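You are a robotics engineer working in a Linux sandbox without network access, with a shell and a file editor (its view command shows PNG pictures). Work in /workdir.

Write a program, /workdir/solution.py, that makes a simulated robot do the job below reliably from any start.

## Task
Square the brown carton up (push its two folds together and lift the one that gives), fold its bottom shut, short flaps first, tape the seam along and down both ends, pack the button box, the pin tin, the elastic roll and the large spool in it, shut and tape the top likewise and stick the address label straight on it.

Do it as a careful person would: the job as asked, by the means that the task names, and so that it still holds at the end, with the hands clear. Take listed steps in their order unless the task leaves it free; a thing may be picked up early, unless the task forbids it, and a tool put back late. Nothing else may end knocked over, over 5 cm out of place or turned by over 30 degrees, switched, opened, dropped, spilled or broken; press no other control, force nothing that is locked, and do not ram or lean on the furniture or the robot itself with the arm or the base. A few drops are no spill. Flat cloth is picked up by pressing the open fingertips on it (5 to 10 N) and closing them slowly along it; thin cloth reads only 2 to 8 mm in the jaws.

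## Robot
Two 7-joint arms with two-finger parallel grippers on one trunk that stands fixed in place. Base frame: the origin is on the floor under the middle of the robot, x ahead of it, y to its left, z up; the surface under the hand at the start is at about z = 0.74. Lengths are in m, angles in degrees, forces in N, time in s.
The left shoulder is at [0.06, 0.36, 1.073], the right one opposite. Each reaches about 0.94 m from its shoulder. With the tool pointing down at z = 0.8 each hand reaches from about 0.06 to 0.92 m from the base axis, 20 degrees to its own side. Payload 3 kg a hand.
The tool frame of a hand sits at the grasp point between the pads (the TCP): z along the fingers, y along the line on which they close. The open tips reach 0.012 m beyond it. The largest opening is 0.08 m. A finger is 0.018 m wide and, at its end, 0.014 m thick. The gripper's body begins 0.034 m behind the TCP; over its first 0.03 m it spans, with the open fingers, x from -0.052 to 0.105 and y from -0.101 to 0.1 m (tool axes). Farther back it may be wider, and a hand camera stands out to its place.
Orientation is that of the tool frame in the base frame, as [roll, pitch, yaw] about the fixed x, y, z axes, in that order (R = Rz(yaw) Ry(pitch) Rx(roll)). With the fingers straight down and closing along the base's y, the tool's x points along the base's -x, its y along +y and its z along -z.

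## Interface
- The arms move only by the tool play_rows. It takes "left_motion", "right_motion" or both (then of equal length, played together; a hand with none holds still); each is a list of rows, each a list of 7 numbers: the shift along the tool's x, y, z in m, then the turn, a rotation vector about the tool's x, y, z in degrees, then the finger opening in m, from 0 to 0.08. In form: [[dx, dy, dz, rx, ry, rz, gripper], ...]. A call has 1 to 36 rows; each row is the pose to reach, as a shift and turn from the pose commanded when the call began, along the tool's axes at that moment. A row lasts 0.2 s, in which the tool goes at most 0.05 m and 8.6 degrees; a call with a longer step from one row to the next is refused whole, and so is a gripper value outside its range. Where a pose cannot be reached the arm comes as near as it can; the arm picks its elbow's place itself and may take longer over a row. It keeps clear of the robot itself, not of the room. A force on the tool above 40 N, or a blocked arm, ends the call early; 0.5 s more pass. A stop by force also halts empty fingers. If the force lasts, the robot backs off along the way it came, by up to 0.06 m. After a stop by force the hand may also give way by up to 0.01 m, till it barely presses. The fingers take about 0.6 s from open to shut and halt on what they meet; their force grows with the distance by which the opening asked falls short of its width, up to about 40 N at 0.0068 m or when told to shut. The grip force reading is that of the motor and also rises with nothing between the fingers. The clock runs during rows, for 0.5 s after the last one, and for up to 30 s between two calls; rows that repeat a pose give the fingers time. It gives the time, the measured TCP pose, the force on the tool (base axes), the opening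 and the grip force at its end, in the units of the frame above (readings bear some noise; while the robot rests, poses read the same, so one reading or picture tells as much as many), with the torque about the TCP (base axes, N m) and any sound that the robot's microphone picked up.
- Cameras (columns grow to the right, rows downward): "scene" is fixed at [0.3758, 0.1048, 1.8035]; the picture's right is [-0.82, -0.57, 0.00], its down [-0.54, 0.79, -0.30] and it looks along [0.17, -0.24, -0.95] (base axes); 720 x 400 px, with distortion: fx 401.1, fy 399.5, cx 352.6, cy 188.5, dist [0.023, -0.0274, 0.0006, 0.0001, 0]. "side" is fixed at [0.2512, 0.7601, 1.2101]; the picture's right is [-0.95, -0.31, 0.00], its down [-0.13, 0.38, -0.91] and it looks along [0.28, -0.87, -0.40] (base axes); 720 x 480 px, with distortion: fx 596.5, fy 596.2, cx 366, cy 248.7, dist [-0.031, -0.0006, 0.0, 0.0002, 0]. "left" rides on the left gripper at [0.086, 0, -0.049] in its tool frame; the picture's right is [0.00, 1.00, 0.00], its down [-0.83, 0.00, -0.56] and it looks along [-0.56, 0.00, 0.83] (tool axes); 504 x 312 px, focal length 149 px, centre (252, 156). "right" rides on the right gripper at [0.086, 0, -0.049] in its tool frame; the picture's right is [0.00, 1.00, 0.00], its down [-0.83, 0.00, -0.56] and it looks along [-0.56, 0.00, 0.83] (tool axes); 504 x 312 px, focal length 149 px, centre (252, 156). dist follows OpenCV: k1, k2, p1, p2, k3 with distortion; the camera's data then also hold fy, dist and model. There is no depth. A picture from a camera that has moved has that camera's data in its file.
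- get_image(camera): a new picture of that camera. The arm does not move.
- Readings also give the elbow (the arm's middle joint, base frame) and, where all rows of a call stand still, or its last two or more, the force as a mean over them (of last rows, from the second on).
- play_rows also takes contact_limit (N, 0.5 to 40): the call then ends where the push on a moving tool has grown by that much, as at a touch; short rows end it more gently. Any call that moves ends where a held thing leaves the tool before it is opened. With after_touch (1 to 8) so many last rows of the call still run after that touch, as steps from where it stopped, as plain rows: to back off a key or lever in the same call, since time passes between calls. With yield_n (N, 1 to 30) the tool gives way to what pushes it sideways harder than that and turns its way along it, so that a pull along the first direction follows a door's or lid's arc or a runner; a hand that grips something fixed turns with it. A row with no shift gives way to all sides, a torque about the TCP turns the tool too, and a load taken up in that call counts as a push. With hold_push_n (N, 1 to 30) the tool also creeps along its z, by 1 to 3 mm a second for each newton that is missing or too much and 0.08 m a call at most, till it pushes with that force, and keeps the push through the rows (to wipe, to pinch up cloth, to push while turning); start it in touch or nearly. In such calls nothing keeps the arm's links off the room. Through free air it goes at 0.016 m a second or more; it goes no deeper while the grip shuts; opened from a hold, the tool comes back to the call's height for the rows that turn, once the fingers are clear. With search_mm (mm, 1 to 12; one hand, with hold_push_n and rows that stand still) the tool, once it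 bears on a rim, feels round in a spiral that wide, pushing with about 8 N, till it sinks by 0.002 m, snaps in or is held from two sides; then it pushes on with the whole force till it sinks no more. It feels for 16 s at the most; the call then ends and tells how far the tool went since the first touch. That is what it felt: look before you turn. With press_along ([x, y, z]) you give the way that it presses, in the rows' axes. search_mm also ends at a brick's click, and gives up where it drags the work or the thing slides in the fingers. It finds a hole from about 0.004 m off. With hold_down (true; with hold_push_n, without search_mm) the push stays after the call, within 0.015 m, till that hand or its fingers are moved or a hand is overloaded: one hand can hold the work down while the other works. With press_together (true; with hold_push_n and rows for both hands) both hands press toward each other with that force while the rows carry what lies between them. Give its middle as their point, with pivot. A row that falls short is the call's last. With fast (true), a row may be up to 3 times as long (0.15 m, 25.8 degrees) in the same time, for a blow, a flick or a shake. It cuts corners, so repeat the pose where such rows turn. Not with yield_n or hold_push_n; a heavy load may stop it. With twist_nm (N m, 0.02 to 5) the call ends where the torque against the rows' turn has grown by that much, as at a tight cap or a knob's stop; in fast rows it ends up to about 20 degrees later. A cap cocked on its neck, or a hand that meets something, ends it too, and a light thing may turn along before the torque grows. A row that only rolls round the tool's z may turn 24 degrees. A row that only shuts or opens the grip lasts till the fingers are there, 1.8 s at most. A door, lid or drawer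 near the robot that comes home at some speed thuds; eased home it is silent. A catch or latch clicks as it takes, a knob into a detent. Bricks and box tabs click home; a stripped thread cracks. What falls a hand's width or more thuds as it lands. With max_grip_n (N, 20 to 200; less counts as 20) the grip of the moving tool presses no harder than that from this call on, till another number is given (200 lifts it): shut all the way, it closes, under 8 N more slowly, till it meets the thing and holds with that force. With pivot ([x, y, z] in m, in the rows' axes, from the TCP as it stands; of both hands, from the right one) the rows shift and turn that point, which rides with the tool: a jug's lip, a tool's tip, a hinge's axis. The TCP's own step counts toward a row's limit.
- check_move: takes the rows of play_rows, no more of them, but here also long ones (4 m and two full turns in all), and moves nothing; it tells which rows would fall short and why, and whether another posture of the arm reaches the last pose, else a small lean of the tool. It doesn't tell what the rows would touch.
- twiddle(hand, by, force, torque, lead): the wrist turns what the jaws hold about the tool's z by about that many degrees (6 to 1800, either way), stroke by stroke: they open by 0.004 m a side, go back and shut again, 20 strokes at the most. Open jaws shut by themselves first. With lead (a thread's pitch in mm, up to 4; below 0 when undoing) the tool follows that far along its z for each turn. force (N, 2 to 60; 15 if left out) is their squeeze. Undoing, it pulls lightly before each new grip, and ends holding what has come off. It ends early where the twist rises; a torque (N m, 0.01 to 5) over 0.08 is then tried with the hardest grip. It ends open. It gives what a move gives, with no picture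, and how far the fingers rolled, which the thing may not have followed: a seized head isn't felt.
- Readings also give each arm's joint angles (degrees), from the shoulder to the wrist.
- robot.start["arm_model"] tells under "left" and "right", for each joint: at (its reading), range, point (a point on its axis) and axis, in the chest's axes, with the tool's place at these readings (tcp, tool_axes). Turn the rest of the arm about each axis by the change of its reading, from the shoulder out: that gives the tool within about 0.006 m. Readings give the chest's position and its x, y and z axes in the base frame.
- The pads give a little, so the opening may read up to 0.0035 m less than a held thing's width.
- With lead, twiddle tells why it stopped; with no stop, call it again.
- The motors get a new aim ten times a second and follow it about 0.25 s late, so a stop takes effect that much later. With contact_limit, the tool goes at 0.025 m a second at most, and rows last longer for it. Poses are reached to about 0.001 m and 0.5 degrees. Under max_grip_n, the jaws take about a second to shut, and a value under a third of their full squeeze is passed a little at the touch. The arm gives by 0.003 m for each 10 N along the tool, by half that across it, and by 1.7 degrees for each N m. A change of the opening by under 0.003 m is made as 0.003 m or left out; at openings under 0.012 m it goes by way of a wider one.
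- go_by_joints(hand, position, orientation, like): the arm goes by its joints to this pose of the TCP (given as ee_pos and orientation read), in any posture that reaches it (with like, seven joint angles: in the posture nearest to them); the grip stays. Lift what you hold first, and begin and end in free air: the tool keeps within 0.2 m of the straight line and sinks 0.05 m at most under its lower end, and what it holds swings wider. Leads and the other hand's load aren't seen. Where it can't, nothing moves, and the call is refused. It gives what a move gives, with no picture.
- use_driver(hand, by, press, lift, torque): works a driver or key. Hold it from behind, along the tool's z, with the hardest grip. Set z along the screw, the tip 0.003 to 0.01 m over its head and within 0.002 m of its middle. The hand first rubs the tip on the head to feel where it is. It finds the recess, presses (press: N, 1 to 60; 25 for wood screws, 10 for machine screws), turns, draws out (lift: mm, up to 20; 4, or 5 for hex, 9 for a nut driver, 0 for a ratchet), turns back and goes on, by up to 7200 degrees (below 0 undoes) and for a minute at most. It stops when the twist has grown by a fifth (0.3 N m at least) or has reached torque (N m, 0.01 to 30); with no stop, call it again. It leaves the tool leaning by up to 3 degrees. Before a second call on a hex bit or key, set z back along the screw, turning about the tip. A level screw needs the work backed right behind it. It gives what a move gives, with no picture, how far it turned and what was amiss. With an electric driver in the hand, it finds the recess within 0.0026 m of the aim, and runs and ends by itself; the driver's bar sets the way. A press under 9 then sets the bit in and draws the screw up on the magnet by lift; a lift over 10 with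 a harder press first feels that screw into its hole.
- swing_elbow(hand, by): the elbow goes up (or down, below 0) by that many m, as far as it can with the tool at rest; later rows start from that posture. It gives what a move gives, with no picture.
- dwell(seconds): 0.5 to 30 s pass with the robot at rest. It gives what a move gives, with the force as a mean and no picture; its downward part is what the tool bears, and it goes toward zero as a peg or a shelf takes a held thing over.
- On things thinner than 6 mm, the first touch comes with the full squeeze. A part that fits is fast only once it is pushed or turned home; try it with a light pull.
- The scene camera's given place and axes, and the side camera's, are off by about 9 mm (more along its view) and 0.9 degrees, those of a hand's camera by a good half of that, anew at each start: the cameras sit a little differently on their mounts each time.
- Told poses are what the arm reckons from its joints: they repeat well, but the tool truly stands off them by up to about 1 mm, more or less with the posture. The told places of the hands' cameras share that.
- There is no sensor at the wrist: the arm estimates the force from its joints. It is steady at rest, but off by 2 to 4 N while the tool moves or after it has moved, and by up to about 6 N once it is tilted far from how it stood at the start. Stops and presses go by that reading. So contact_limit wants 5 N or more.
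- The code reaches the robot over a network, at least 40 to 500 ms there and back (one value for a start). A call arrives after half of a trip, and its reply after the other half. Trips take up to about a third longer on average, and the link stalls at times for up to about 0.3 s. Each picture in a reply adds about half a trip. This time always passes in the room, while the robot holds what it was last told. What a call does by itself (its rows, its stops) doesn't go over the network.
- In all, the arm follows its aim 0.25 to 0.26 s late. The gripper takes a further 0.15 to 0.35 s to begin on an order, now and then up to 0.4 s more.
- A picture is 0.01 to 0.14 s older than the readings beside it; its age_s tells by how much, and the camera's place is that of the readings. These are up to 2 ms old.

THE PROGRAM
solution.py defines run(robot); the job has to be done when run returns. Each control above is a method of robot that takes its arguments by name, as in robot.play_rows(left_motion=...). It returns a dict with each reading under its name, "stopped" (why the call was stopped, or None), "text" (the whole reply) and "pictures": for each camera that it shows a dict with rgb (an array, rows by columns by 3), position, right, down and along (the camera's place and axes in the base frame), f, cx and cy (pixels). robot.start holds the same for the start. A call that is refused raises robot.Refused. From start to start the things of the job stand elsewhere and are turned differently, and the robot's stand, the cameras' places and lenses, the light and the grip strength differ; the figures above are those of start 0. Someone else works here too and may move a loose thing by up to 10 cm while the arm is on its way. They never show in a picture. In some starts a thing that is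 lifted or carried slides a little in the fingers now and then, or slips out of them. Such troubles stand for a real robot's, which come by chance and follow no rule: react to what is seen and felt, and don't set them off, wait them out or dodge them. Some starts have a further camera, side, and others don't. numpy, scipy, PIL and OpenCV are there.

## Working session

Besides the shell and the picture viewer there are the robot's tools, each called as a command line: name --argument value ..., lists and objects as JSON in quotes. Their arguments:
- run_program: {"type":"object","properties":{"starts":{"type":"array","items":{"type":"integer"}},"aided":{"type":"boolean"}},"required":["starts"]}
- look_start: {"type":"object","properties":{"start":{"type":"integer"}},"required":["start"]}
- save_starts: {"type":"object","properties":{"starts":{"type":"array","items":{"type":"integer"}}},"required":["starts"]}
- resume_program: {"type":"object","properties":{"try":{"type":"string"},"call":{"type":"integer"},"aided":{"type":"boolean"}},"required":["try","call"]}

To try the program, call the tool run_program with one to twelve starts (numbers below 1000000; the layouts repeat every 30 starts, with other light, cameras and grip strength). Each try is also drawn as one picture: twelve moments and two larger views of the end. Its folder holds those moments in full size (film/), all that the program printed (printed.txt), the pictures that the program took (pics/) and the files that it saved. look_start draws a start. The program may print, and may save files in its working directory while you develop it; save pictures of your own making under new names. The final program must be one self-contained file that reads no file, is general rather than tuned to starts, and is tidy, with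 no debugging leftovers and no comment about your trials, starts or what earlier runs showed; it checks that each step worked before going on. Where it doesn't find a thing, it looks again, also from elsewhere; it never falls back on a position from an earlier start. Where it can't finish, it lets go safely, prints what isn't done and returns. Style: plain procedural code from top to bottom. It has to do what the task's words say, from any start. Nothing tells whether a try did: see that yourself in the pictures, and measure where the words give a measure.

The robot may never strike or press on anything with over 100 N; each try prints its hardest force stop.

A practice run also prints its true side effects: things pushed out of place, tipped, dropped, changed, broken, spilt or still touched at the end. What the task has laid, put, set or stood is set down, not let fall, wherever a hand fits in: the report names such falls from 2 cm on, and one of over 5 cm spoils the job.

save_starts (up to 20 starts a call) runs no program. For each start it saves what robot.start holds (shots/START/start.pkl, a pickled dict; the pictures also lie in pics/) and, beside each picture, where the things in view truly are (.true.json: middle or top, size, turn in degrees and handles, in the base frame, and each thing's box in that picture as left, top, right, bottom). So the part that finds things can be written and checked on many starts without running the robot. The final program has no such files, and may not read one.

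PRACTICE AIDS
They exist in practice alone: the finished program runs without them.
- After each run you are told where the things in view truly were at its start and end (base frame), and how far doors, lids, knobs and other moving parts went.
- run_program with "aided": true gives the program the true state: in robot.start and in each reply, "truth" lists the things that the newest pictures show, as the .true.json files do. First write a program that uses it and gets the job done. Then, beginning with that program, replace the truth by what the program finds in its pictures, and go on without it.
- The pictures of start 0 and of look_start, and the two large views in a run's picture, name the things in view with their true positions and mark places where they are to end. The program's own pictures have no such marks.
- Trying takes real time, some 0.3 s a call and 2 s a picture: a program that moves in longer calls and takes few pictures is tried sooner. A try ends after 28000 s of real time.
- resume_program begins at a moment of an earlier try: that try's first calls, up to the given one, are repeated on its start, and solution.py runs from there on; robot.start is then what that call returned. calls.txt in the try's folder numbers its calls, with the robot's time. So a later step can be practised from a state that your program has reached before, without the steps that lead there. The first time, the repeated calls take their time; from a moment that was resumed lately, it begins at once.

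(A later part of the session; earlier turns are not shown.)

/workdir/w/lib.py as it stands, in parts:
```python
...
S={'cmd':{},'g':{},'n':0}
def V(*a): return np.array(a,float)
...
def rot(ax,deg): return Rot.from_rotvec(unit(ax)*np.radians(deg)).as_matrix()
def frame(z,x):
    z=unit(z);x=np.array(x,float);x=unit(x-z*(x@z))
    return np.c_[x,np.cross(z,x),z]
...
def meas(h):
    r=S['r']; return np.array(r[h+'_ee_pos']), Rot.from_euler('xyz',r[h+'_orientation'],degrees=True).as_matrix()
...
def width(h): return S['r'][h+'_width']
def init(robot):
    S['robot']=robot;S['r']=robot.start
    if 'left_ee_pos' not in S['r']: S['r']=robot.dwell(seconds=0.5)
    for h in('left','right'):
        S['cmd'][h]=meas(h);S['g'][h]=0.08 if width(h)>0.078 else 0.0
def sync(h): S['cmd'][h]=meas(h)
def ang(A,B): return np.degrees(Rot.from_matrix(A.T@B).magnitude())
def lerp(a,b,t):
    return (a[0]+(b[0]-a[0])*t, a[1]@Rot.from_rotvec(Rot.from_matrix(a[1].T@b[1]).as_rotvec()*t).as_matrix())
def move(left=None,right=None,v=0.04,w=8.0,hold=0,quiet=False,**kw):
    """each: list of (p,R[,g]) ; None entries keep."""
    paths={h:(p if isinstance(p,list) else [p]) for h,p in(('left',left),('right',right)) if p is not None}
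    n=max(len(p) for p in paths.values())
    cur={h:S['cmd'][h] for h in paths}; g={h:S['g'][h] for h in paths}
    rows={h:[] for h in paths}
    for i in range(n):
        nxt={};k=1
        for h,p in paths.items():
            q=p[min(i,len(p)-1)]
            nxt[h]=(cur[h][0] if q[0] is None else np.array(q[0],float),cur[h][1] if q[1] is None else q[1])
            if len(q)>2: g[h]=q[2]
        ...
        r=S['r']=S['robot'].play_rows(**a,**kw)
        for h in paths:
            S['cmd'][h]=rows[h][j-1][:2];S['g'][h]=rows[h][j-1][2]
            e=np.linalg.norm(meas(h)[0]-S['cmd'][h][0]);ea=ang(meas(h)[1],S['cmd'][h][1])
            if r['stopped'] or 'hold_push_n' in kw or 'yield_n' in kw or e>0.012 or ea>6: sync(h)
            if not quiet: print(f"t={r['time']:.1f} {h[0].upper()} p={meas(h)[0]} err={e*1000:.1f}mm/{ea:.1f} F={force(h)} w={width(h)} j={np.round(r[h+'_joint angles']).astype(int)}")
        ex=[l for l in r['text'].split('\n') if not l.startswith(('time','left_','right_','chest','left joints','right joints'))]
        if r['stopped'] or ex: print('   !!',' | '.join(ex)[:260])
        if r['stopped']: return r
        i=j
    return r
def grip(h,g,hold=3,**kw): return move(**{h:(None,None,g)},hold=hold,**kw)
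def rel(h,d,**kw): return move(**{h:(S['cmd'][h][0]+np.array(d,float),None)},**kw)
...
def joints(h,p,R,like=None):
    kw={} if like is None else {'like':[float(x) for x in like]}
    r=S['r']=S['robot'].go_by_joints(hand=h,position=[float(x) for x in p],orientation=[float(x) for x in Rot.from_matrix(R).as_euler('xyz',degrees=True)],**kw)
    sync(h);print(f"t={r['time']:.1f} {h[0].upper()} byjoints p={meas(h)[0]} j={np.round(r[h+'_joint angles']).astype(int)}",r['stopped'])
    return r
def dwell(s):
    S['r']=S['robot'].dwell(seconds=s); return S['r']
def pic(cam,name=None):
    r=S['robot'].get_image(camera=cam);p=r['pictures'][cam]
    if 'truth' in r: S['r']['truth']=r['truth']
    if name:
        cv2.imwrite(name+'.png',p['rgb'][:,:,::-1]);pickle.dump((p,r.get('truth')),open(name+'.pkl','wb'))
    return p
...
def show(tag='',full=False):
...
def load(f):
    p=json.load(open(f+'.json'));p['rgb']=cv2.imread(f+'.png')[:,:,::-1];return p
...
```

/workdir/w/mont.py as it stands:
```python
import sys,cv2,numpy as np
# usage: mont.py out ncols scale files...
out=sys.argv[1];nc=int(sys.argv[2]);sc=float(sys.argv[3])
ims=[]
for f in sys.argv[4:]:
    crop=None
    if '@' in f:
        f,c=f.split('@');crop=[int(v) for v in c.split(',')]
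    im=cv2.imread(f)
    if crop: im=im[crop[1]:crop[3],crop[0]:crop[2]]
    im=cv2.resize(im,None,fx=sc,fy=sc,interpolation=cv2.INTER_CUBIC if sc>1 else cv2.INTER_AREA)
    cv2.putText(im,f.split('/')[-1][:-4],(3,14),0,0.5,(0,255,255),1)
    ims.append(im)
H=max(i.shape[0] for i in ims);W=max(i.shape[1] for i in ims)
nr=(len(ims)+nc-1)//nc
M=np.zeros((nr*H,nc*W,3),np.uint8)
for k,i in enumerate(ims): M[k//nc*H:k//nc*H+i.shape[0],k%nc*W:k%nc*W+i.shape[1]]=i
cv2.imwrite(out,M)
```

```bash
cd /workdir; tail -2 runs/011_start0/calls.txt; mkdir -p w/states; python3 - <<'E'
s=open('w/lib.py').read()
s=s.replace("""        S['cmd'][h]=meas(h);S['g'][h]=0.08 if width(h)>0.078 else 0.0
""","""        S['cmd'][h]=meas(h);S['g'][h]=0.08 if width(h)>0.078 else 0.0
    import glob
    fs=glob.glob(key(False))
    if robot.start.get('time',1)>0:
        t=S['r']['time']
        fs=[f for f in glob.glob('/workdir/w/states/*.pkl') if 0<=t-float(os.path.basename(f).split('_')[0])+0.05<40]
        best=None
        for f in fs:
            d=pickle.load(open(f,'rb'))
            e=max(np.linalg.norm(d['at'][h]-meas(h)[0]) for h in('left','right'))
            if e<0.0012 and (best is None or (d['t'],os.path.getmtime(f))>best[0]): best=((d['t'],os.path.getmtime(f)),d)
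        if best: S.update(best[1]['S']);print('restored state of t=',best[0][0],'now',t)
def key(a=True): return '/workdir/w/states/%.1f_%d.pkl'%(S['r']['time'],os.getpid())
def save():
    pickle.dump({'t':S['r']['time'],'at':{h:meas(h)[0] for h in('left','right')},'S':{k:v for k,v in S.items() if k not in('robot','r')}},open(key(),'wb'))
""")
s=s.replace("""        if r['stopped']: return r
""","""        save()
        if r['stopped']: return r
""")
s=s.replace("""r['stopped'])
    return r
def dwell""","""r['stopped'])
    save();return r
def dwell""")
s=s.replace("    fs=glob.glob(key(False))\n","")
open('w/lib.py','w').write(s)
E
```

```text
26 39.4 s play_rows
27 39.5 s get_image
```

resume_program --try "011_start0" --call 27 --aided true

```text
start 0: the program ran to its end; ended at 53 s after 6 calls; force stops 0; side effects: np carton right is still touched; np carton back is still touched; np carton left is still touched; picture: runs/013_start0/film.png
truly, at the start (base frame, m): brown carton middle [0.58, -0.15, 0.742], turned -90.0 degrees; button box middle [0.453, 0.183, 0.76], turned -11.0 degrees; brown carton inside top [0.535, -0.15, 0.813], turned -90.0 degrees; pin tin middle [0.554, 0.158, 0.758], turned -19.0 degrees; elastic roll middle [0.474, 0.268, 0.76], turned -14.0 degrees; large spool middle [0.575, 0.244, 0.776], turned -14.0 degrees; address label middle [0.719, 0.07, 0.815], turned -90.0 degrees; notions board middle [0.514, 0.213, 0.744], turned -14.0 degrees; grey cardigan middle [0.745, 0.309, 0.768], its own corners (two of the hem, then the upper outer ends) [[0.753, 0.383, 0.743], [0.815, 0.23, 0.743], [0.744, 0.255, 0.745], [0.688, 0.311, 0.742]], the middle of its top edge [0.802, 0.337, 0.742], 16% lying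 open; brown carton back top flap middle [0.666, -0.29, 0.751], turned to 0.0 degrees (shut 90.0, open 0.0); brown carton back wall middle [0.58, -0.29, 0.751], turned to 178.0 degrees (shut 90.0, open 0.0); brown carton back bottom flap middle [0.494, -0.29, 0.751], turned to 0.0 degrees (shut 90.0, open 0.0); label feeder middle [0.745, 0.07, 0.777], turned -90.0 degrees; brown carton front top flap middle [0.666, -0.15, 0.742], turned to 0.0 degrees (shut 90.0, open 0.0); brown carton left top flap middle [0.662, -0.12, 0.748], turned to 0.0 degrees (shut 90.0, open 0.0); brown carton left wall middle [0.58, -0.12, 0.748], turned to 2.0 degrees (shut 90.0, open 0.0)
truly, at the end (base frame, m): brown carton middle [0.581, -0.144, 0.742], turned -90.0 degrees; button box middle [0.453, 0.183, 0.76], turned -11.0 degrees; brown carton inside top [0.536, -0.144, 0.814], turned -90.0 degrees; pin tin middle [0.554, 0.158, 0.758], turned -19.0 degrees; elastic roll middle [0.474, 0.268, 0.76], turned -14.0 degrees; large spool middle [0.575, 0.244, 0.776], turned -14.0 degrees; address label middle [0.719, 0.07, 0.815], turned -90.0 degrees; brown carton left wall middle [0.581, -0.097, 0.789], turned to 39.0 degrees (shut 90.0, open 0.0); brown carton back wall middle [0.581, -0.253, 0.834], turned to 141.0 degrees (shut 90.0, open 0.0); brown carton left top flap middle [0.664, -0.097, 0.789], turned to 0.0 degrees (shut 90.0, open 0.0); brown carton left bottom flap middle [0.499, -0.097, 0.789], turned to 0.0 degrees (shut 90.0, open 0.0); brown carton back bottom flap middle [0.495, -0.253, 0.834], turned to 0.0 degrees (shut 90.0, open 0.0); brown carton back top flap middle [0.667, -0.253, 0.834], turned to 0.0 degrees (shut 90.0, open 0.0); brown carton front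 top flap middle [0.667, -0.144, 0.742], turned to 0.0 degrees (shut 90.0, open 0.0); brown carton front bottom flap middle [0.495, -0.144, 0.742], turned to 0.0 degrees (shut 90.0, open 0.0); red tape gun middle [0.61, -0.52, 0.769], turned 10.0 degrees
truly, parts that move: brown carton back top flap turns from 90 (shut) to 0 (open) degrees: 0 at the start, 0 to 0 on the way, 0 at the end; brown carton back wall turns from 90 (shut) to 0 (open) degrees: 178 at the start, 140.8 to 178 on the way, 141 at the end; brown carton back bottom flap turns from 90 (shut) to 0 (open) degrees: 0 at the start, 0 to 0 on the way, 0 at the end; brown carton front top flap turns from 90 (shut) to 0 (open) degrees: 0 at the start, 0 to 0 on the way, 0 at the end; brown carton left top flap turns from 90 (shut) to 0 (open) degrees: 0 at the start, 0 to 0 on the way, 0 at the end; brown carton left wall turns from 90 (shut) to 0 (open) degrees: 2 at the start, 2 to 39.2 on the way, 39 at the end; brown carton left bottom flap turns from 90 (shut) to 0 (open) degrees: 0 at the start, 0 to 0 on the way, 0 at the end; brown carton front bottom flap turns from 90 (shut) to 0 (open) degrees: 0 at the start, 0 to 0 on the way, 0 at the end
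t=41.6 R p=[ 0.5801 -0.3796  0.8147] err=3.6mm/0.4 F=[ 0.4 -8.4  1.1] w=0.0 j=[  7  22  -8 133   7  25  83]
[0.4, 9.6, 1.9] [0.5814, -0.0344, 0.7524]
TRUTH 30 C [0.581, -0.144, 0.742] yaw -90.0 tilt 0 Bb=0 Bf=0 Bl=0 Tb=0 Tf=0 Tl=0 Wb=155 Wl=25
t=43.8 R p=[ 0.5806 -0.361   0.844 ] err=5.0mm/0.4 F=[ -2.  -11.    6.6] w=0.0 j=[  9  18  -9 133   5  28  86]
[0.1, 10.9, 2.1] [0.5813, -0.0336, 0.7523]
TRUTH 45 C [0.581, -0.144, 0.742] yaw -90.0 tilt 0 Bb=0 Bf=0 Bl=0 Tb=0 Tf=0 Tl=0 Wb=141 Wl=39
t=46.6 R p=[ 0.5798 -0.3892  0.7929] err=2.0mm/0.6 F=[ 2.2 -4.2  1.1] w=0.0 j=[  6  26  -8 132   8  23  81]
[0.5, 6.0, 1.8] [0.5811, -0.0362, 0.7528]
TRUTH 20 C [0.581, -0.145, 0.742] yaw -90.0 tilt 0 Bb=0 Bf=0 Bl=0 Tb=0 Tf=0 Tl=0 Wb=164 Wl=16
TRUTH  C [0.581, -0.145, 0.742] yaw -90.0 tilt 0 Bb=0 Bf=0 Bl=0 Tb=0 Tf=0 Tl=0 Wb=164 Wl=16
t=53.1 R p=[ 0.5807 -0.3617  0.8436] err=5.5mm/0.4 F=[ -1.2 -11.4   6.7] w=0.0 j=[ 10  18  -9 133   6  28  86]
[0.0, 10.2, 2.1] [0.5812, -0.034, 0.7523]
TRUTH 45 C [0.581, -0.144, 0.742] yaw -90.0 tilt 0 Bb=0 Bf=0 Bl=0 Tb=0 Tf=0 Tl=0 Wb=141 Wl=39
TRUTH  C [0.581, -0.144, 0.742] yaw -90.0 tilt 0 Bb=0 Bf=0 Bl=0 Tb=0 Tf=0 Tl=0 Wb=141 Wl=39
```

```bash
cd /workdir; tail -1 runs/013_start0/calls.txt; cat > solution.py <<'E'
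import sys;sys.path.insert(0,'/workdir/w')
from lib import *
def run(robot):
    init(robot)
    for h in('left','right'): S['g'][h]=0.0
    S['cmd']['right']=(V(0.58,-0.356,0.842),S['cmd']['right'][1])
    R0=frame(-Z,Y)
    S['cmd']['left']=(V(0.58,-0.039,0.7526),R0)
    def arc(a,pre=0): return V(0.58,-0.246-0.009-0.14*np.cos(np.radians(a))-0.0035*np.sin(np.radians(a))+pre,0.749+0.14*np.sin(np.radians(a))-0.004*a/30)
    def sweep(a,b,p0=0,p1=0):
        move(right=[(arc(a+(b-a)*s,p0+(p1-p0)*s),None) for s in np.linspace(0,1,int(abs(b-a)/3)+2)[1:]],hold=2);print(S['r']['left_force'],S['r']['left_ee_pos']);show(b)
    sweep(45,52)
    def lp(t):
        R=rot(X,-t)@R0
        return V(0.58,-0.048,0.741+0.018*np.sin(np.radians(t)))-R@V(-0.009,0,0.012),R
    move(left=[lp(t) for t in (7,14,21,27)],hold=2);show()
    sweep(52,62);sweep(62,72);sweep(72,80)
    pic('scene','s');pic('side','s2')
    sweep(80,70);sweep(70,60);sweep(60,50);sweep(50,40);sweep(40,30)
E
```

```text
33 53.2 s get_image
```

resume_program --try "013_start0" --call 33 --aided true

```text
start 0: the program ran to its end; ended at 71 s after 12 calls; force stops 1, the hardest at 41 N; side effects: np carton is still touched; np carton right is still touched; np carton back is still touched; np carton left is still touched; picture: runs/014_start0/film.png
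truly, at the start (base frame, m): brown carton middle [0.58, -0.15, 0.742], turned -90.0 degrees; button box middle [0.453, 0.183, 0.76], turned -11.0 degrees; brown carton inside top [0.535, -0.15, 0.813], turned -90.0 degrees; pin tin middle [0.554, 0.158, 0.758], turned -19.0 degrees; elastic roll middle [0.474, 0.268, 0.76], turned -14.0 degrees; large spool middle [0.575, 0.244, 0.776], turned -14.0 degrees; address label middle [0.719, 0.07, 0.815], turned -90.0 degrees; notions board middle [0.514, 0.213, 0.744], turned -14.0 degrees; grey cardigan middle [0.745, 0.309, 0.768], its own corners (two of the hem, then the upper outer ends) [[0.753, 0.383, 0.743], [0.815, 0.23, 0.743], [0.744, 0.255, 0.745], [0.688, 0.311, 0.742]], the middle of its top edge [0.802, 0.337, 0.742], 16% lying open; brown carton back top flap middle [0.666, -0.29, 0.751], turned to 0.0 degrees (shut 90.0, open 0.0); brown carton back wall middle [0.58, -0.29, 0.751], turned to 178.0 degrees (shut 90.0, open 0.0); brown carton back bottom flap middle [0.494, -0.29, 0.751], turned to 0.0 degrees (shut 90.0, open 0.0); label feeder middle [0.745, 0.07, 0.777], turned -90.0 degrees; brown carton front top flap middle [0.666, -0.15, 0.742], turned to 0.0 degrees (shut 90.0, open 0.0); brown carton left top flap middle [0.662, -0.12, 0.748], turned to 0.0 degrees (shut 90.0, open 0.0); brown carton left wall middle [0.58, -0.12, 0.748], turned to 2.0 degrees (shut 90.0, open 0.0)
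truly, at the end (base frame, m): brown carton middle [0.581, -0.141, 0.744], turned -91.0 degrees; button box middle [0.453, 0.183, 0.76], turned -11.0 degrees; brown carton inside top [0.537, -0.142, 0.816], turned -91.0 degrees; pin tin middle [0.554, 0.158, 0.758], turned -19.0 degrees; elastic roll middle [0.474, 0.268, 0.76], turned -14.0 degrees; large spool middle [0.575, 0.244, 0.776], turned -14.0 degrees; address label middle [0.719, 0.07, 0.815], turned -90.0 degrees; brown carton left wall middle [0.582, -0.104, 0.779], turned to 26.1 degrees (shut 90.0, open 0.0); brown carton back wall middle [0.58, -0.268, 0.807], turned to 153.9 degrees (shut 90.0, open 0.0); brown carton left bottom flap middle [0.499, -0.103, 0.779], turned to 0.0 degrees (shut 90.0, open 0.0); brown carton left top flap middle [0.664, -0.105, 0.779], turned to 0.0 degrees (shut 90.0, open 0.0); brown carton right bottom flap middle [0.497, -0.305, 0.771], turned to -0.0 degrees (shut 90.0, open 0.0); brown carton back top flap middle [0.666, -0.269, 0.807], turned to 0.0 degrees (shut 90.0, open 0.0); brown carton back bottom flap middle [0.494, -0.267, 0.807], turned to 0.0 degrees (shut 90.0, open 0.0); brown carton front bottom flap middle [0.495, -0.14, 0.744], turned to 0.1 degrees (shut 90.0, open 0.0); brown carton front top flap middle [0.668, -0.142, 0.744], turned to 0.2 degrees (shut 90.0, open 0.0)
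truly, parts that move: brown carton back top flap turns from 90 (shut) to 0 (open) degrees: 0 at the start, 0 to 0 on the way, 0 at the end; brown carton back wall turns from 90 (shut) to 0 (open) degrees: 178 at the start, 102.6 to 178 on the way, 153.9 at the end; brown carton back bottom flap turns from 90 (shut) to 0 (open) degrees: 0 at the start, 0 to 0 on the way, 0 at the end; brown carton front top flap turns from 90 (shut) to 0 (open) degrees: 0 at the start, 0 to 0.2 on the way, 0.2 at the end; brown carton left top flap turns from 90 (shut) to 0 (open) degrees: 0 at the start, 0 to 0 on the way, 0 at the end; brown carton left wall turns from 90 (shut) to 0 (open) degrees: 2 at the start, 2 to 77.4 on the way, 26.1 at the end; brown carton left bottom flap turns from 90 (shut) to 0 (open) degrees: 0 at the start, 0 to 0 on the way, 0 at the end; brown carton right bottom flap turns from 90 (shut) to 0 (open) degrees: -0 at the start, -0 to -0 on the way, -0 at the end
2]
TRUTH  C [0.581, -0.142, 0.745] yaw -90.0 tilt 2 Bb=0 Bf=0 Bl=0 Br=-0 Tb=0 Tf=0 Tl=0 Wb=133 Wl=47
t=58.6 R p=[ 0.5814 -0.3304  0.8704] err=9.1mm/0.5 F=[ -1.5 -12.   14.4] w=0.0 j=[ 13  15  -9 133   4  32  91]
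[-1.0, 10.2, 0.2] [0.5811, -0.0285, 0.7552]
TRUTH 62 C [0.581, -0.142, 0.745] yaw -90.0 tilt 2 Bb=0 Bf=0 Bl=0 Br=-0 Tb=0 Tf=0 Tl=0 Wb=123 Wl=57
t=60.4 R p=[ 0.5813 -0.3073  0.8829] err=11.9mm/0.8 F=[ -2.3 -12.3  24.6] w=0.0 j=[ 14  13  -8 133   4  33  94]
[-1.1, 11.0, 0.3] [0.5812, -0.0284, 0.7554]
TRUTH 72 C [0.581, -0.142, 0.745] yaw -90.0 tilt 2 Bb=0 Bf=0 Bl=0 Br=-0 Tb=0 Tf=0 Tl=0 Wb=112 Wl=68
t=62.0 R p=[ 0.582  -0.2867  0.8901] err=14.6mm/1.0 F=[ -4.6 -10.2  31.1] w=0.0 j=[ 16  13  -8 132   3  34  96]
[-1.1, 10.9, 0.3] [0.5811, -0.0283, 0.7556]
TRUTH 80 C [0.581, -0.142, 0.746] yaw -90.0 tilt 2 Bb=0 Bf=0 Bl=0 Br=-0 Tb=0 Tf=0 Tl=0 Wb=103 Wl=77
t=63.4 R p=[ 0.5832 -0.2883  0.8903] err=26.3mm/0.2 F=[-0.4 -2.5  4.5] w=0.0 j=[ 16  13  -8 132   4  34  95]
   !! stops so far: 1, the hardest at 41 N | stopped in row 2 (right hand): the force on the tool passed its limit at 41 N (the readings are from after the stop); the commanded pose is now the measured one
[-0.7, 3.3, 0.1] [0.581, -0.0274, 0.7551]
TRUTH 70 C [0.582, -0.142, 0.745] yaw -90.0 tilt 2 Bb=0 Bf=0 Bl=0 Br=-0 Tb=0 Tf=0 Tl=0 Wb=104 Wl=76
t=65.2 R p=[ 0.5821 -0.3315  0.8678] err=6.9mm/0.6 F=[  0.3 -11.3  13.5] w=0.0 j=[ 12  15  -9 134   5  30  90]
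   !! stops so far: 1, the hardest at 41 N
[-1.0, 6.0, 0.4] [0.5819, -0.0262, 0.7548]
TRUTH 60 C [0.582, -0.139, 0.745] yaw -90.0 tilt 2 Bb=0 Bf=0 Bl=0 Br=-0 Tb=0 Tf=0 Tl=0 Wb=125 Wl=55
t=67.0 R p=[ 0.581  -0.3496  0.8512] err=2.7mm/0.3 F=[ 0.3 -7.2  7.4] w=0.0 j=[ 11  17  -9 134   6  28  87]
   !! stops so far: 1, the hardest at 41 N
[-0.9, 6.2, 0.6] [0.5822, -0.026, 0.7548]
TRUTH 50 C [0.582, -0.139, 0.745] yaw -90.0 tilt 2 Bb=0 Bf=0 Bl=0 Br=-0 Tb=0 Tf=0 Tl=0 Wb=135 Wl=45
t=68.8 R p=[ 0.5794 -0.3653  0.8332] err=1.1mm/0.1 F=[ 0.7 -2.8  2.9] w=0.0 j=[  9  19  -9 134   7  26  84]
   !! stops so far: 1, the hardest at 41 N
[-1.2, 4.6, 0.8] [0.5816, -0.027, 0.7549]
TRUTH 40 C [0.582, -0.14, 0.744] yaw -91.0 tilt 1 Bb=0 Bf=0 Bl=0 Br=-0 Tb=0 Tf=0 Tl=0 Wb=145 Wl=35
t=70.7 R p=[ 0.5792 -0.3776  0.8141] err=1.3mm/0.1 F=[ 1.1 -1.5  2. ] w=0.0 j=[  7  22  -8 134   8  24  82]
   !! stops so far: 1, the hardest at 41 N
[-1.2, 1.3, 1.1] [0.5812, -0.0283, 0.755]
TRUTH 30 C [0.581, -0.141, 0.744] yaw -91.0 tilt 1 Bb=0 Bf=0 Bl=0 Br=-0 Tb=0 Tf=0 Tl=0 Wb=154 Wl=26
```

```bash
cd /workdir; tail -12 runs/014_start0/calls.txt | head -6; cat > solution.py <<'E'
import sys;sys.path.insert(0,'/workdir/w')
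from lib import *
def run(robot):
    init(robot)
    def arc(a,pre=0.004):
        s,c=np.sin(np.radians(a)),np.cos(np.radians(a))
        return V(0.58,-0.242-(0.14-pre)*c-0.002*s-0.0097,0.743+(0.14-pre)*s-0.002*c+0.011)
    def sweep(a,b):
        move(right=[(arc(a+(b-a)*s),None) for s in np.linspace(0,1,int(abs(b-a)/3)+2)[1:]],hold=2);show(b)
    sweep(70,78)
    rel('left',V(0,0.02,0.01),v=0.005);show()
    rel('left',V(0,0.05,0.2));show()
    for a in range(78,150,12): sweep(a,a+12)
    pic('side','s2')
    for a in range(150,78,-12): sweep(a,a-12)
    pic('side','s3')
E
```

```text
34 54.9 s play_rows
35 56.7 s play_rows
36 58.6 s play_rows
37 60.4 s play_rows
38 62.0 s play_rows
39 62.1 s get_image
```

resume_program --try "014_start0" --call 37 --aided true

```text
start 0: the program ran to its end; ended at 88 s after 17 calls; force stops 2, the hardest at 50 N; side effects: np carton right is still touched; picture: runs/015_start0/film.png
truly, at the start (base frame, m): brown carton middle [0.58, -0.15, 0.742], turned -90.0 degrees; button box middle [0.453, 0.183, 0.76], turned -11.0 degrees; brown carton inside top [0.535, -0.15, 0.813], turned -90.0 degrees; pin tin middle [0.554, 0.158, 0.758], turned -19.0 degrees; elastic roll middle [0.474, 0.268, 0.76], turned -14.0 degrees; large spool middle [0.575, 0.244, 0.776], turned -14.0 degrees; address label middle [0.719, 0.07, 0.815], turned -90.0 degrees; notions board middle [0.514, 0.213, 0.744], turned -14.0 degrees; grey cardigan middle [0.745, 0.309, 0.768], its own corners (two of the hem, then the upper outer ends) [[0.753, 0.383, 0.743], [0.815, 0.23, 0.743], [0.744, 0.255, 0.745], [0.688, 0.311, 0.742]], the middle of its top edge [0.802, 0.337, 0.742], 16% lying open; brown carton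 back top flap middle [0.666, -0.29, 0.751], turned to 0.0 degrees (shut 90.0, open 0.0); brown carton back wall middle [0.58, -0.29, 0.751], turned to 178.0 degrees (shut 90.0, open 0.0); brown carton back bottom flap middle [0.494, -0.29, 0.751], turned to 0.0 degrees (shut 90.0, open 0.0); label feeder middle [0.745, 0.07, 0.777], turned -90.0 degrees; brown carton front top flap middle [0.666, -0.15, 0.742], turned to 0.0 degrees (shut 90.0, open 0.0); brown carton left top flap middle [0.662, -0.12, 0.748], turned to 0.0 degrees (shut 90.0, open 0.0); brown carton left wall middle [0.58, -0.12, 0.748], turned to 2.0 degrees (shut 90.0, open 0.0)
truly, at the end (base frame, m): brown carton middle [0.584, -0.159, 0.742], turned -92.0 degrees; button box middle [0.453, 0.183, 0.76], turned -11.0 degrees; pin tin middle [0.554, 0.158, 0.758], turned -19.0 degrees; elastic roll middle [0.474, 0.268, 0.76], turned -14.0 degrees; large spool middle [0.575, 0.244, 0.776], turned -14.0 degrees; address label middle [0.719, 0.071, 0.815], turned -90.0 degrees; brown carton right wall middle [0.58, -0.267, 0.813], turned to 85.2 degrees (shut 90.0, open 0.0); brown carton back wall middle [0.583, -0.171, 0.885], turned to 94.8 degrees (shut 90.0, open 0.0); brown carton right top flap middle [0.662, -0.27, 0.813], turned to -0.0 degrees (shut 90.0, open 0.0); brown carton right bottom flap middle [0.498, -0.264, 0.813], turned to -0.0 degrees (shut 90.0, open 0.0); brown carton back top flap middle [0.67, -0.174, 0.886], turned to -1.3 degrees (shut 90.0, open 0.0); brown carton back bottom flap middle [0.497, -0.168, 0.885], turned to 0.0 degrees (shut 90.0, open 0.0); brown carton left wall middle [0.587, -0.063, 0.814], turned to 85.2 degrees (shut 90.0, open 0.0); brown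 carton left bottom flap middle [0.505, -0.061, 0.814], turned to 0.0 degrees (shut 90.0, open 0.0); brown carton left top flap middle [0.669, -0.068, 0.813], turned to 2.6 degrees (shut 90.0, open 0.0); brown carton front top flap middle [0.67, -0.162, 0.742], turned to 0.3 degrees (shut 90.0, open 0.0)
truly, parts that move: brown carton back top flap turns from 90 (shut) to 0 (open) degrees: 0 at the start, -9.2 to 0 on the way, -1.3 at the end; brown carton back wall turns from 90 (shut) to 0 (open) degrees: 178 at the start, 45 to 178 on the way, 94.8 at the end; brown carton back bottom flap turns from 90 (shut) to 0 (open) degrees: 0 at the start, 0 to 0 on the way, 0 at the end; brown carton front top flap turns from 90 (shut) to 0 (open) degrees: 0 at the start, 0 to 0.3 on the way, 0.3 at the end; brown carton left top flap turns from 90 (shut) to 0 (open) degrees: 0 at the start, 0 to 14.7 on the way, 2.6 at the end; brown carton left wall turns from 90 (shut) to 0 (open) degrees: 2 at the start, 2 to 135 on the way, 85.2 at the end; brown carton right wall turns from 90 (shut) to 0 (open) degrees: 39 at the start, 39 to 135 on the way, 85.2 at the end; brown carton left bottom flap turns from 90 (shut) to 0 (open) degrees: 0 at the start, 0 to 0 on the way, 0 at the end
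 -0.1729  0.8681] err=3.2mm/0.9 F=[0.4 2.5 3.9] w=0.0 j=[ 24  19  -4 127   2  34 108]
TRUTH 126 C [0.579, -0.15, 0.742] yaw -90.0 tilt 0 Bb=0 Bf=0 Br=-0 Tb=0 Tf=0 Tl=0 Wb=52 Wl=128 Wr=128
t=75.7 R p=[ 0.5798 -0.157   0.8566] err=11.3mm/0.6 F=[ -2.1 -11.4  21.5] w=0.0 j=[ 25  21  -4 126   2  33 110]
TRUTH 138 C [0.579, -0.147, 0.742] yaw -91.0 tilt 0 Bb=0 Bf=1 Br=-0 Tb=-6 Tf=0 Tl=10 Wb=45 Wl=135 Wr=135
t=76.8 R p=[ 0.5809 -0.1522  0.8582] err=38.6mm/0.7 F=[-2.2 -2.   6.6] w=0.0 j=[ 26  21  -4 126   2  33 111]
   !! stops so far: 1, the hardest at 50 N | stopped in row 3 (right hand): the force on the tool passed its limit at 50 N (the readings are from after the stop); the commanded pose is now the measured one
TRUTH 150 C [0.583, -0.142, 0.743] yaw -92.0 tilt 1 Bb=0 Bf=1 Br=-0 Tb=-6 Tf=0 Tl=11 Wb=45 Wl=135 Wr=135
t=78.0 R p=[ 0.5836 -0.1499  0.8571] err=11.4mm/0.1 F=[-4.3 -2.4  5. ] w=0.0 j=[ 26  22  -4 125   2  33 111]
   !! stops so far: 2, the hardest at 50 N | stopped in row 2 (right hand): the force on the tool passed its limit at 40 N (the readings are from after the stop); the commanded pose is now the measured one
TRUTH 138 C [0.584, -0.14, 0.742] yaw -92.0 tilt 0 Bb=0 Bf=1 Bl=0 Br=-0 Tb=-9 Tf=0 Tl=15 Wb=45 Wl=135
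t=80.1 R p=[ 0.5806 -0.1726  0.8645] err=1.2mm/0.1 F=[-0.9 -0.8  2.6] w=0.0 j=[ 24  19  -4 127   3  33 109]
   !! stops so far: 2, the hardest at 50 N
TRUTH 126 C [0.581, -0.154, 0.742] yaw -93.0 tilt 0 Bb=0 Bf=1 Bl=0 Br=-0 Tb=-1 Tf=0 Tl=3 Wb=50 Wl=130
t=82.1 R p=[ 0.581  -0.1972  0.8795] err=1.5mm/0.3 F=[-0.8  0.7  4.1] w=0.0 j=[ 22  16  -5 129   3  34 106]
   !! stops so far: 2, the hardest at 50 N
TRUTH 114 C [0.582, -0.155, 0.742] yaw -92.0 tilt 0 Bb=0 Bf=1 Bl=0 Br=-0 Tb=-1 Tf=0 Tl=3 Wb=61 Wl=119
t=84.1 R p=[ 0.5806 -0.2237  0.8888] err=2.2mm/0.3 F=[0.4 2.3 7.5] w=0.0 j=[ 21  14  -6 130   3  35 103]
   !! stops so far: 2, the hardest at 50 N
TRUTH 102 C [0.582, -0.159, 0.742] yaw -92.0 tilt 0 Bb=0 Bf=1 Bl=0 Br=-0 Tb=-1 Tf=0 Tl=3 Wb=71 Wl=109
t=86.1 R p=[ 0.5806 -0.253   0.8945] err=4.6mm/0.4 F=[-3.2  1.2 14.1] w=0.0 j=[ 19  13  -7 132   3  35 100]
   !! stops so far: 2, the hardest at 50 N
TRUTH 90 C [0.583, -0.159, 0.742] yaw -92.0 tilt 0 Bb=0 Bf=1 Bl=0 Br=-0 Tb=-1 Tf=0 Tl=3 Wb=83 Wl=97
t=88.2 R p=[ 0.5802 -0.2811  0.8947] err=8.1mm/0.5 F=[-7.1 -2.3 20.3] w=0.0 j=[ 16  12  -8 133   4  34  96]
   !! stops so far: 2, the hardest at 50 N
TRUTH 78 C [0.583, -0.159, 0.742] yaw -92.0 tilt 0 Bb=0 Bf=1 Bl=0 Br=-0 Tb=-1 Tf=0 Tl=3 Wb=95 Wl=85
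```

```bash
cd /workdir/runs/015_start0; head -15 printed.txt | cut -c1-150; tail -5 calls.txt; python3 ../../w/mont.py /workdir/w/a.png 2 1.5 s2.png@100,60,560,380 s3.png@100,60,560,380; cd /workdir; sed -i "s/ex=\[l for l in r\['text'\].split('\\\\n') if not l.startswith((/ex=[l for l in r['text'].split('\\\\n') if not l.startswith(('stops so far',/" w/lib.py; grep -n "stops so far" w/lib.py | cut -c1-100
```

```text
restored state of t= 60.4 now 60.4
t=62.0 R p=[ 0.5807 -0.2848  0.8915] err=5.7mm/0.7 F=[-0.2 -4.3 13.8] w=0.0 j=[ 16  12  -8 132   3  35  96]
TRUTH 78 C [0.581, -0.143, 0.746] yaw -90.0 tilt 2 Bb=0 Bl=0 Br=-0 Tb=0 Tf=0 Tl=0 Wb=101 Wl=79 Wr=79
t=63.8 L p=[ 0.5795 -0.0145  0.7671] err=1.4mm/0.6 F=[-3.7 -4.4  2.8] w=0.0 j=[ -4  50  36 114  -9  13 -63]
TRUTH  C [0.581, -0.143, 0.742] yaw -90.0 tilt 0 Bb=0 Bf=0 Bl=0 Br=-0 Tb=0 Tl=0 Wb=104 Wl=76 Wr=76
t=65.6 L p=[0.5811 0.0374 0.9657] err=2.2mm/0.5 F=[-0.1 -0.9  1.1] w=0.0 j=[-30  27  60 122   2  32 -67]
TRUTH  C [0.58, -0.142, 0.742] yaw -90.0 tilt 0 Bb=0 Bf=0 Bl=0 Br=-0 Tb=0 Tl=0 Wb=104 Wl=76 Wr=76
t=67.6 R p=[ 0.5805 -0.2548  0.8953] err=5.4mm/0.8 F=[-2.  -1.2 12.4] w=0.0 j=[ 18  13  -7 131   3  36 100]
TRUTH 90 C [0.58, -0.142, 0.742] yaw -90.0 tilt 0 Bb=0 Bf=0 Bl=0 Br=-0 Tb=0 Tl=0 Wb=92 Wl=88 Wr=88
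t=69.6 R p=[ 0.5804 -0.2256  0.8935] err=6.1mm/0.9 F=[ 1.  -0.5 12. ] w=0.0 j=[ 20  14  -6 130   2  36 103]
TRUTH 102 C [0.58, -0.142, 0.742] yaw -90.0 tilt 0 Bb=0 Bf=0 Bl=0 Br=-0 Tb=0 Tl=0 Wb=80 Wl=100 Wr=100
t=71.6 R p=[ 0.5801 -0.1977  0.8862] err=7.2mm/1.0 F=[ 1.3  2.4 12.6] w=0.0 j=[ 22  16  -5 129   2  35 106]
TRUTH 114 C [0.58, -0.142, 0.742] yaw -90.0 tilt 0 Bb=0 Bf=0 Br=-0 Tb=0 Tf=0 Tl=0 Wb=68 Wl=112 Wr=112
t=73.7 R p=[ 0.5787 -0.1729  0.8681] err=3.2mm/0.9 F=[0.4 2.5 3.9] w=0.0 j=[ 24  19  -4 127   2  34 108]
TRUTH 126 C [0.579, -0.15, 0.742] yaw -90.0 tilt 0 Bb=0 Bf=0 Br=-0 Tb=0 Tf=0 Tl=0 Wb=52 Wl=128 Wr=128
50 82.1 s play_rows
51 84.1 s play_rows
52 86.1 s play_rows
53 88.2 s play_rows
54 88.3 s get_image
70:        ex=[l for l in r['text'].split('\n') if not l.startswith(('stops so far','time','left_','
```

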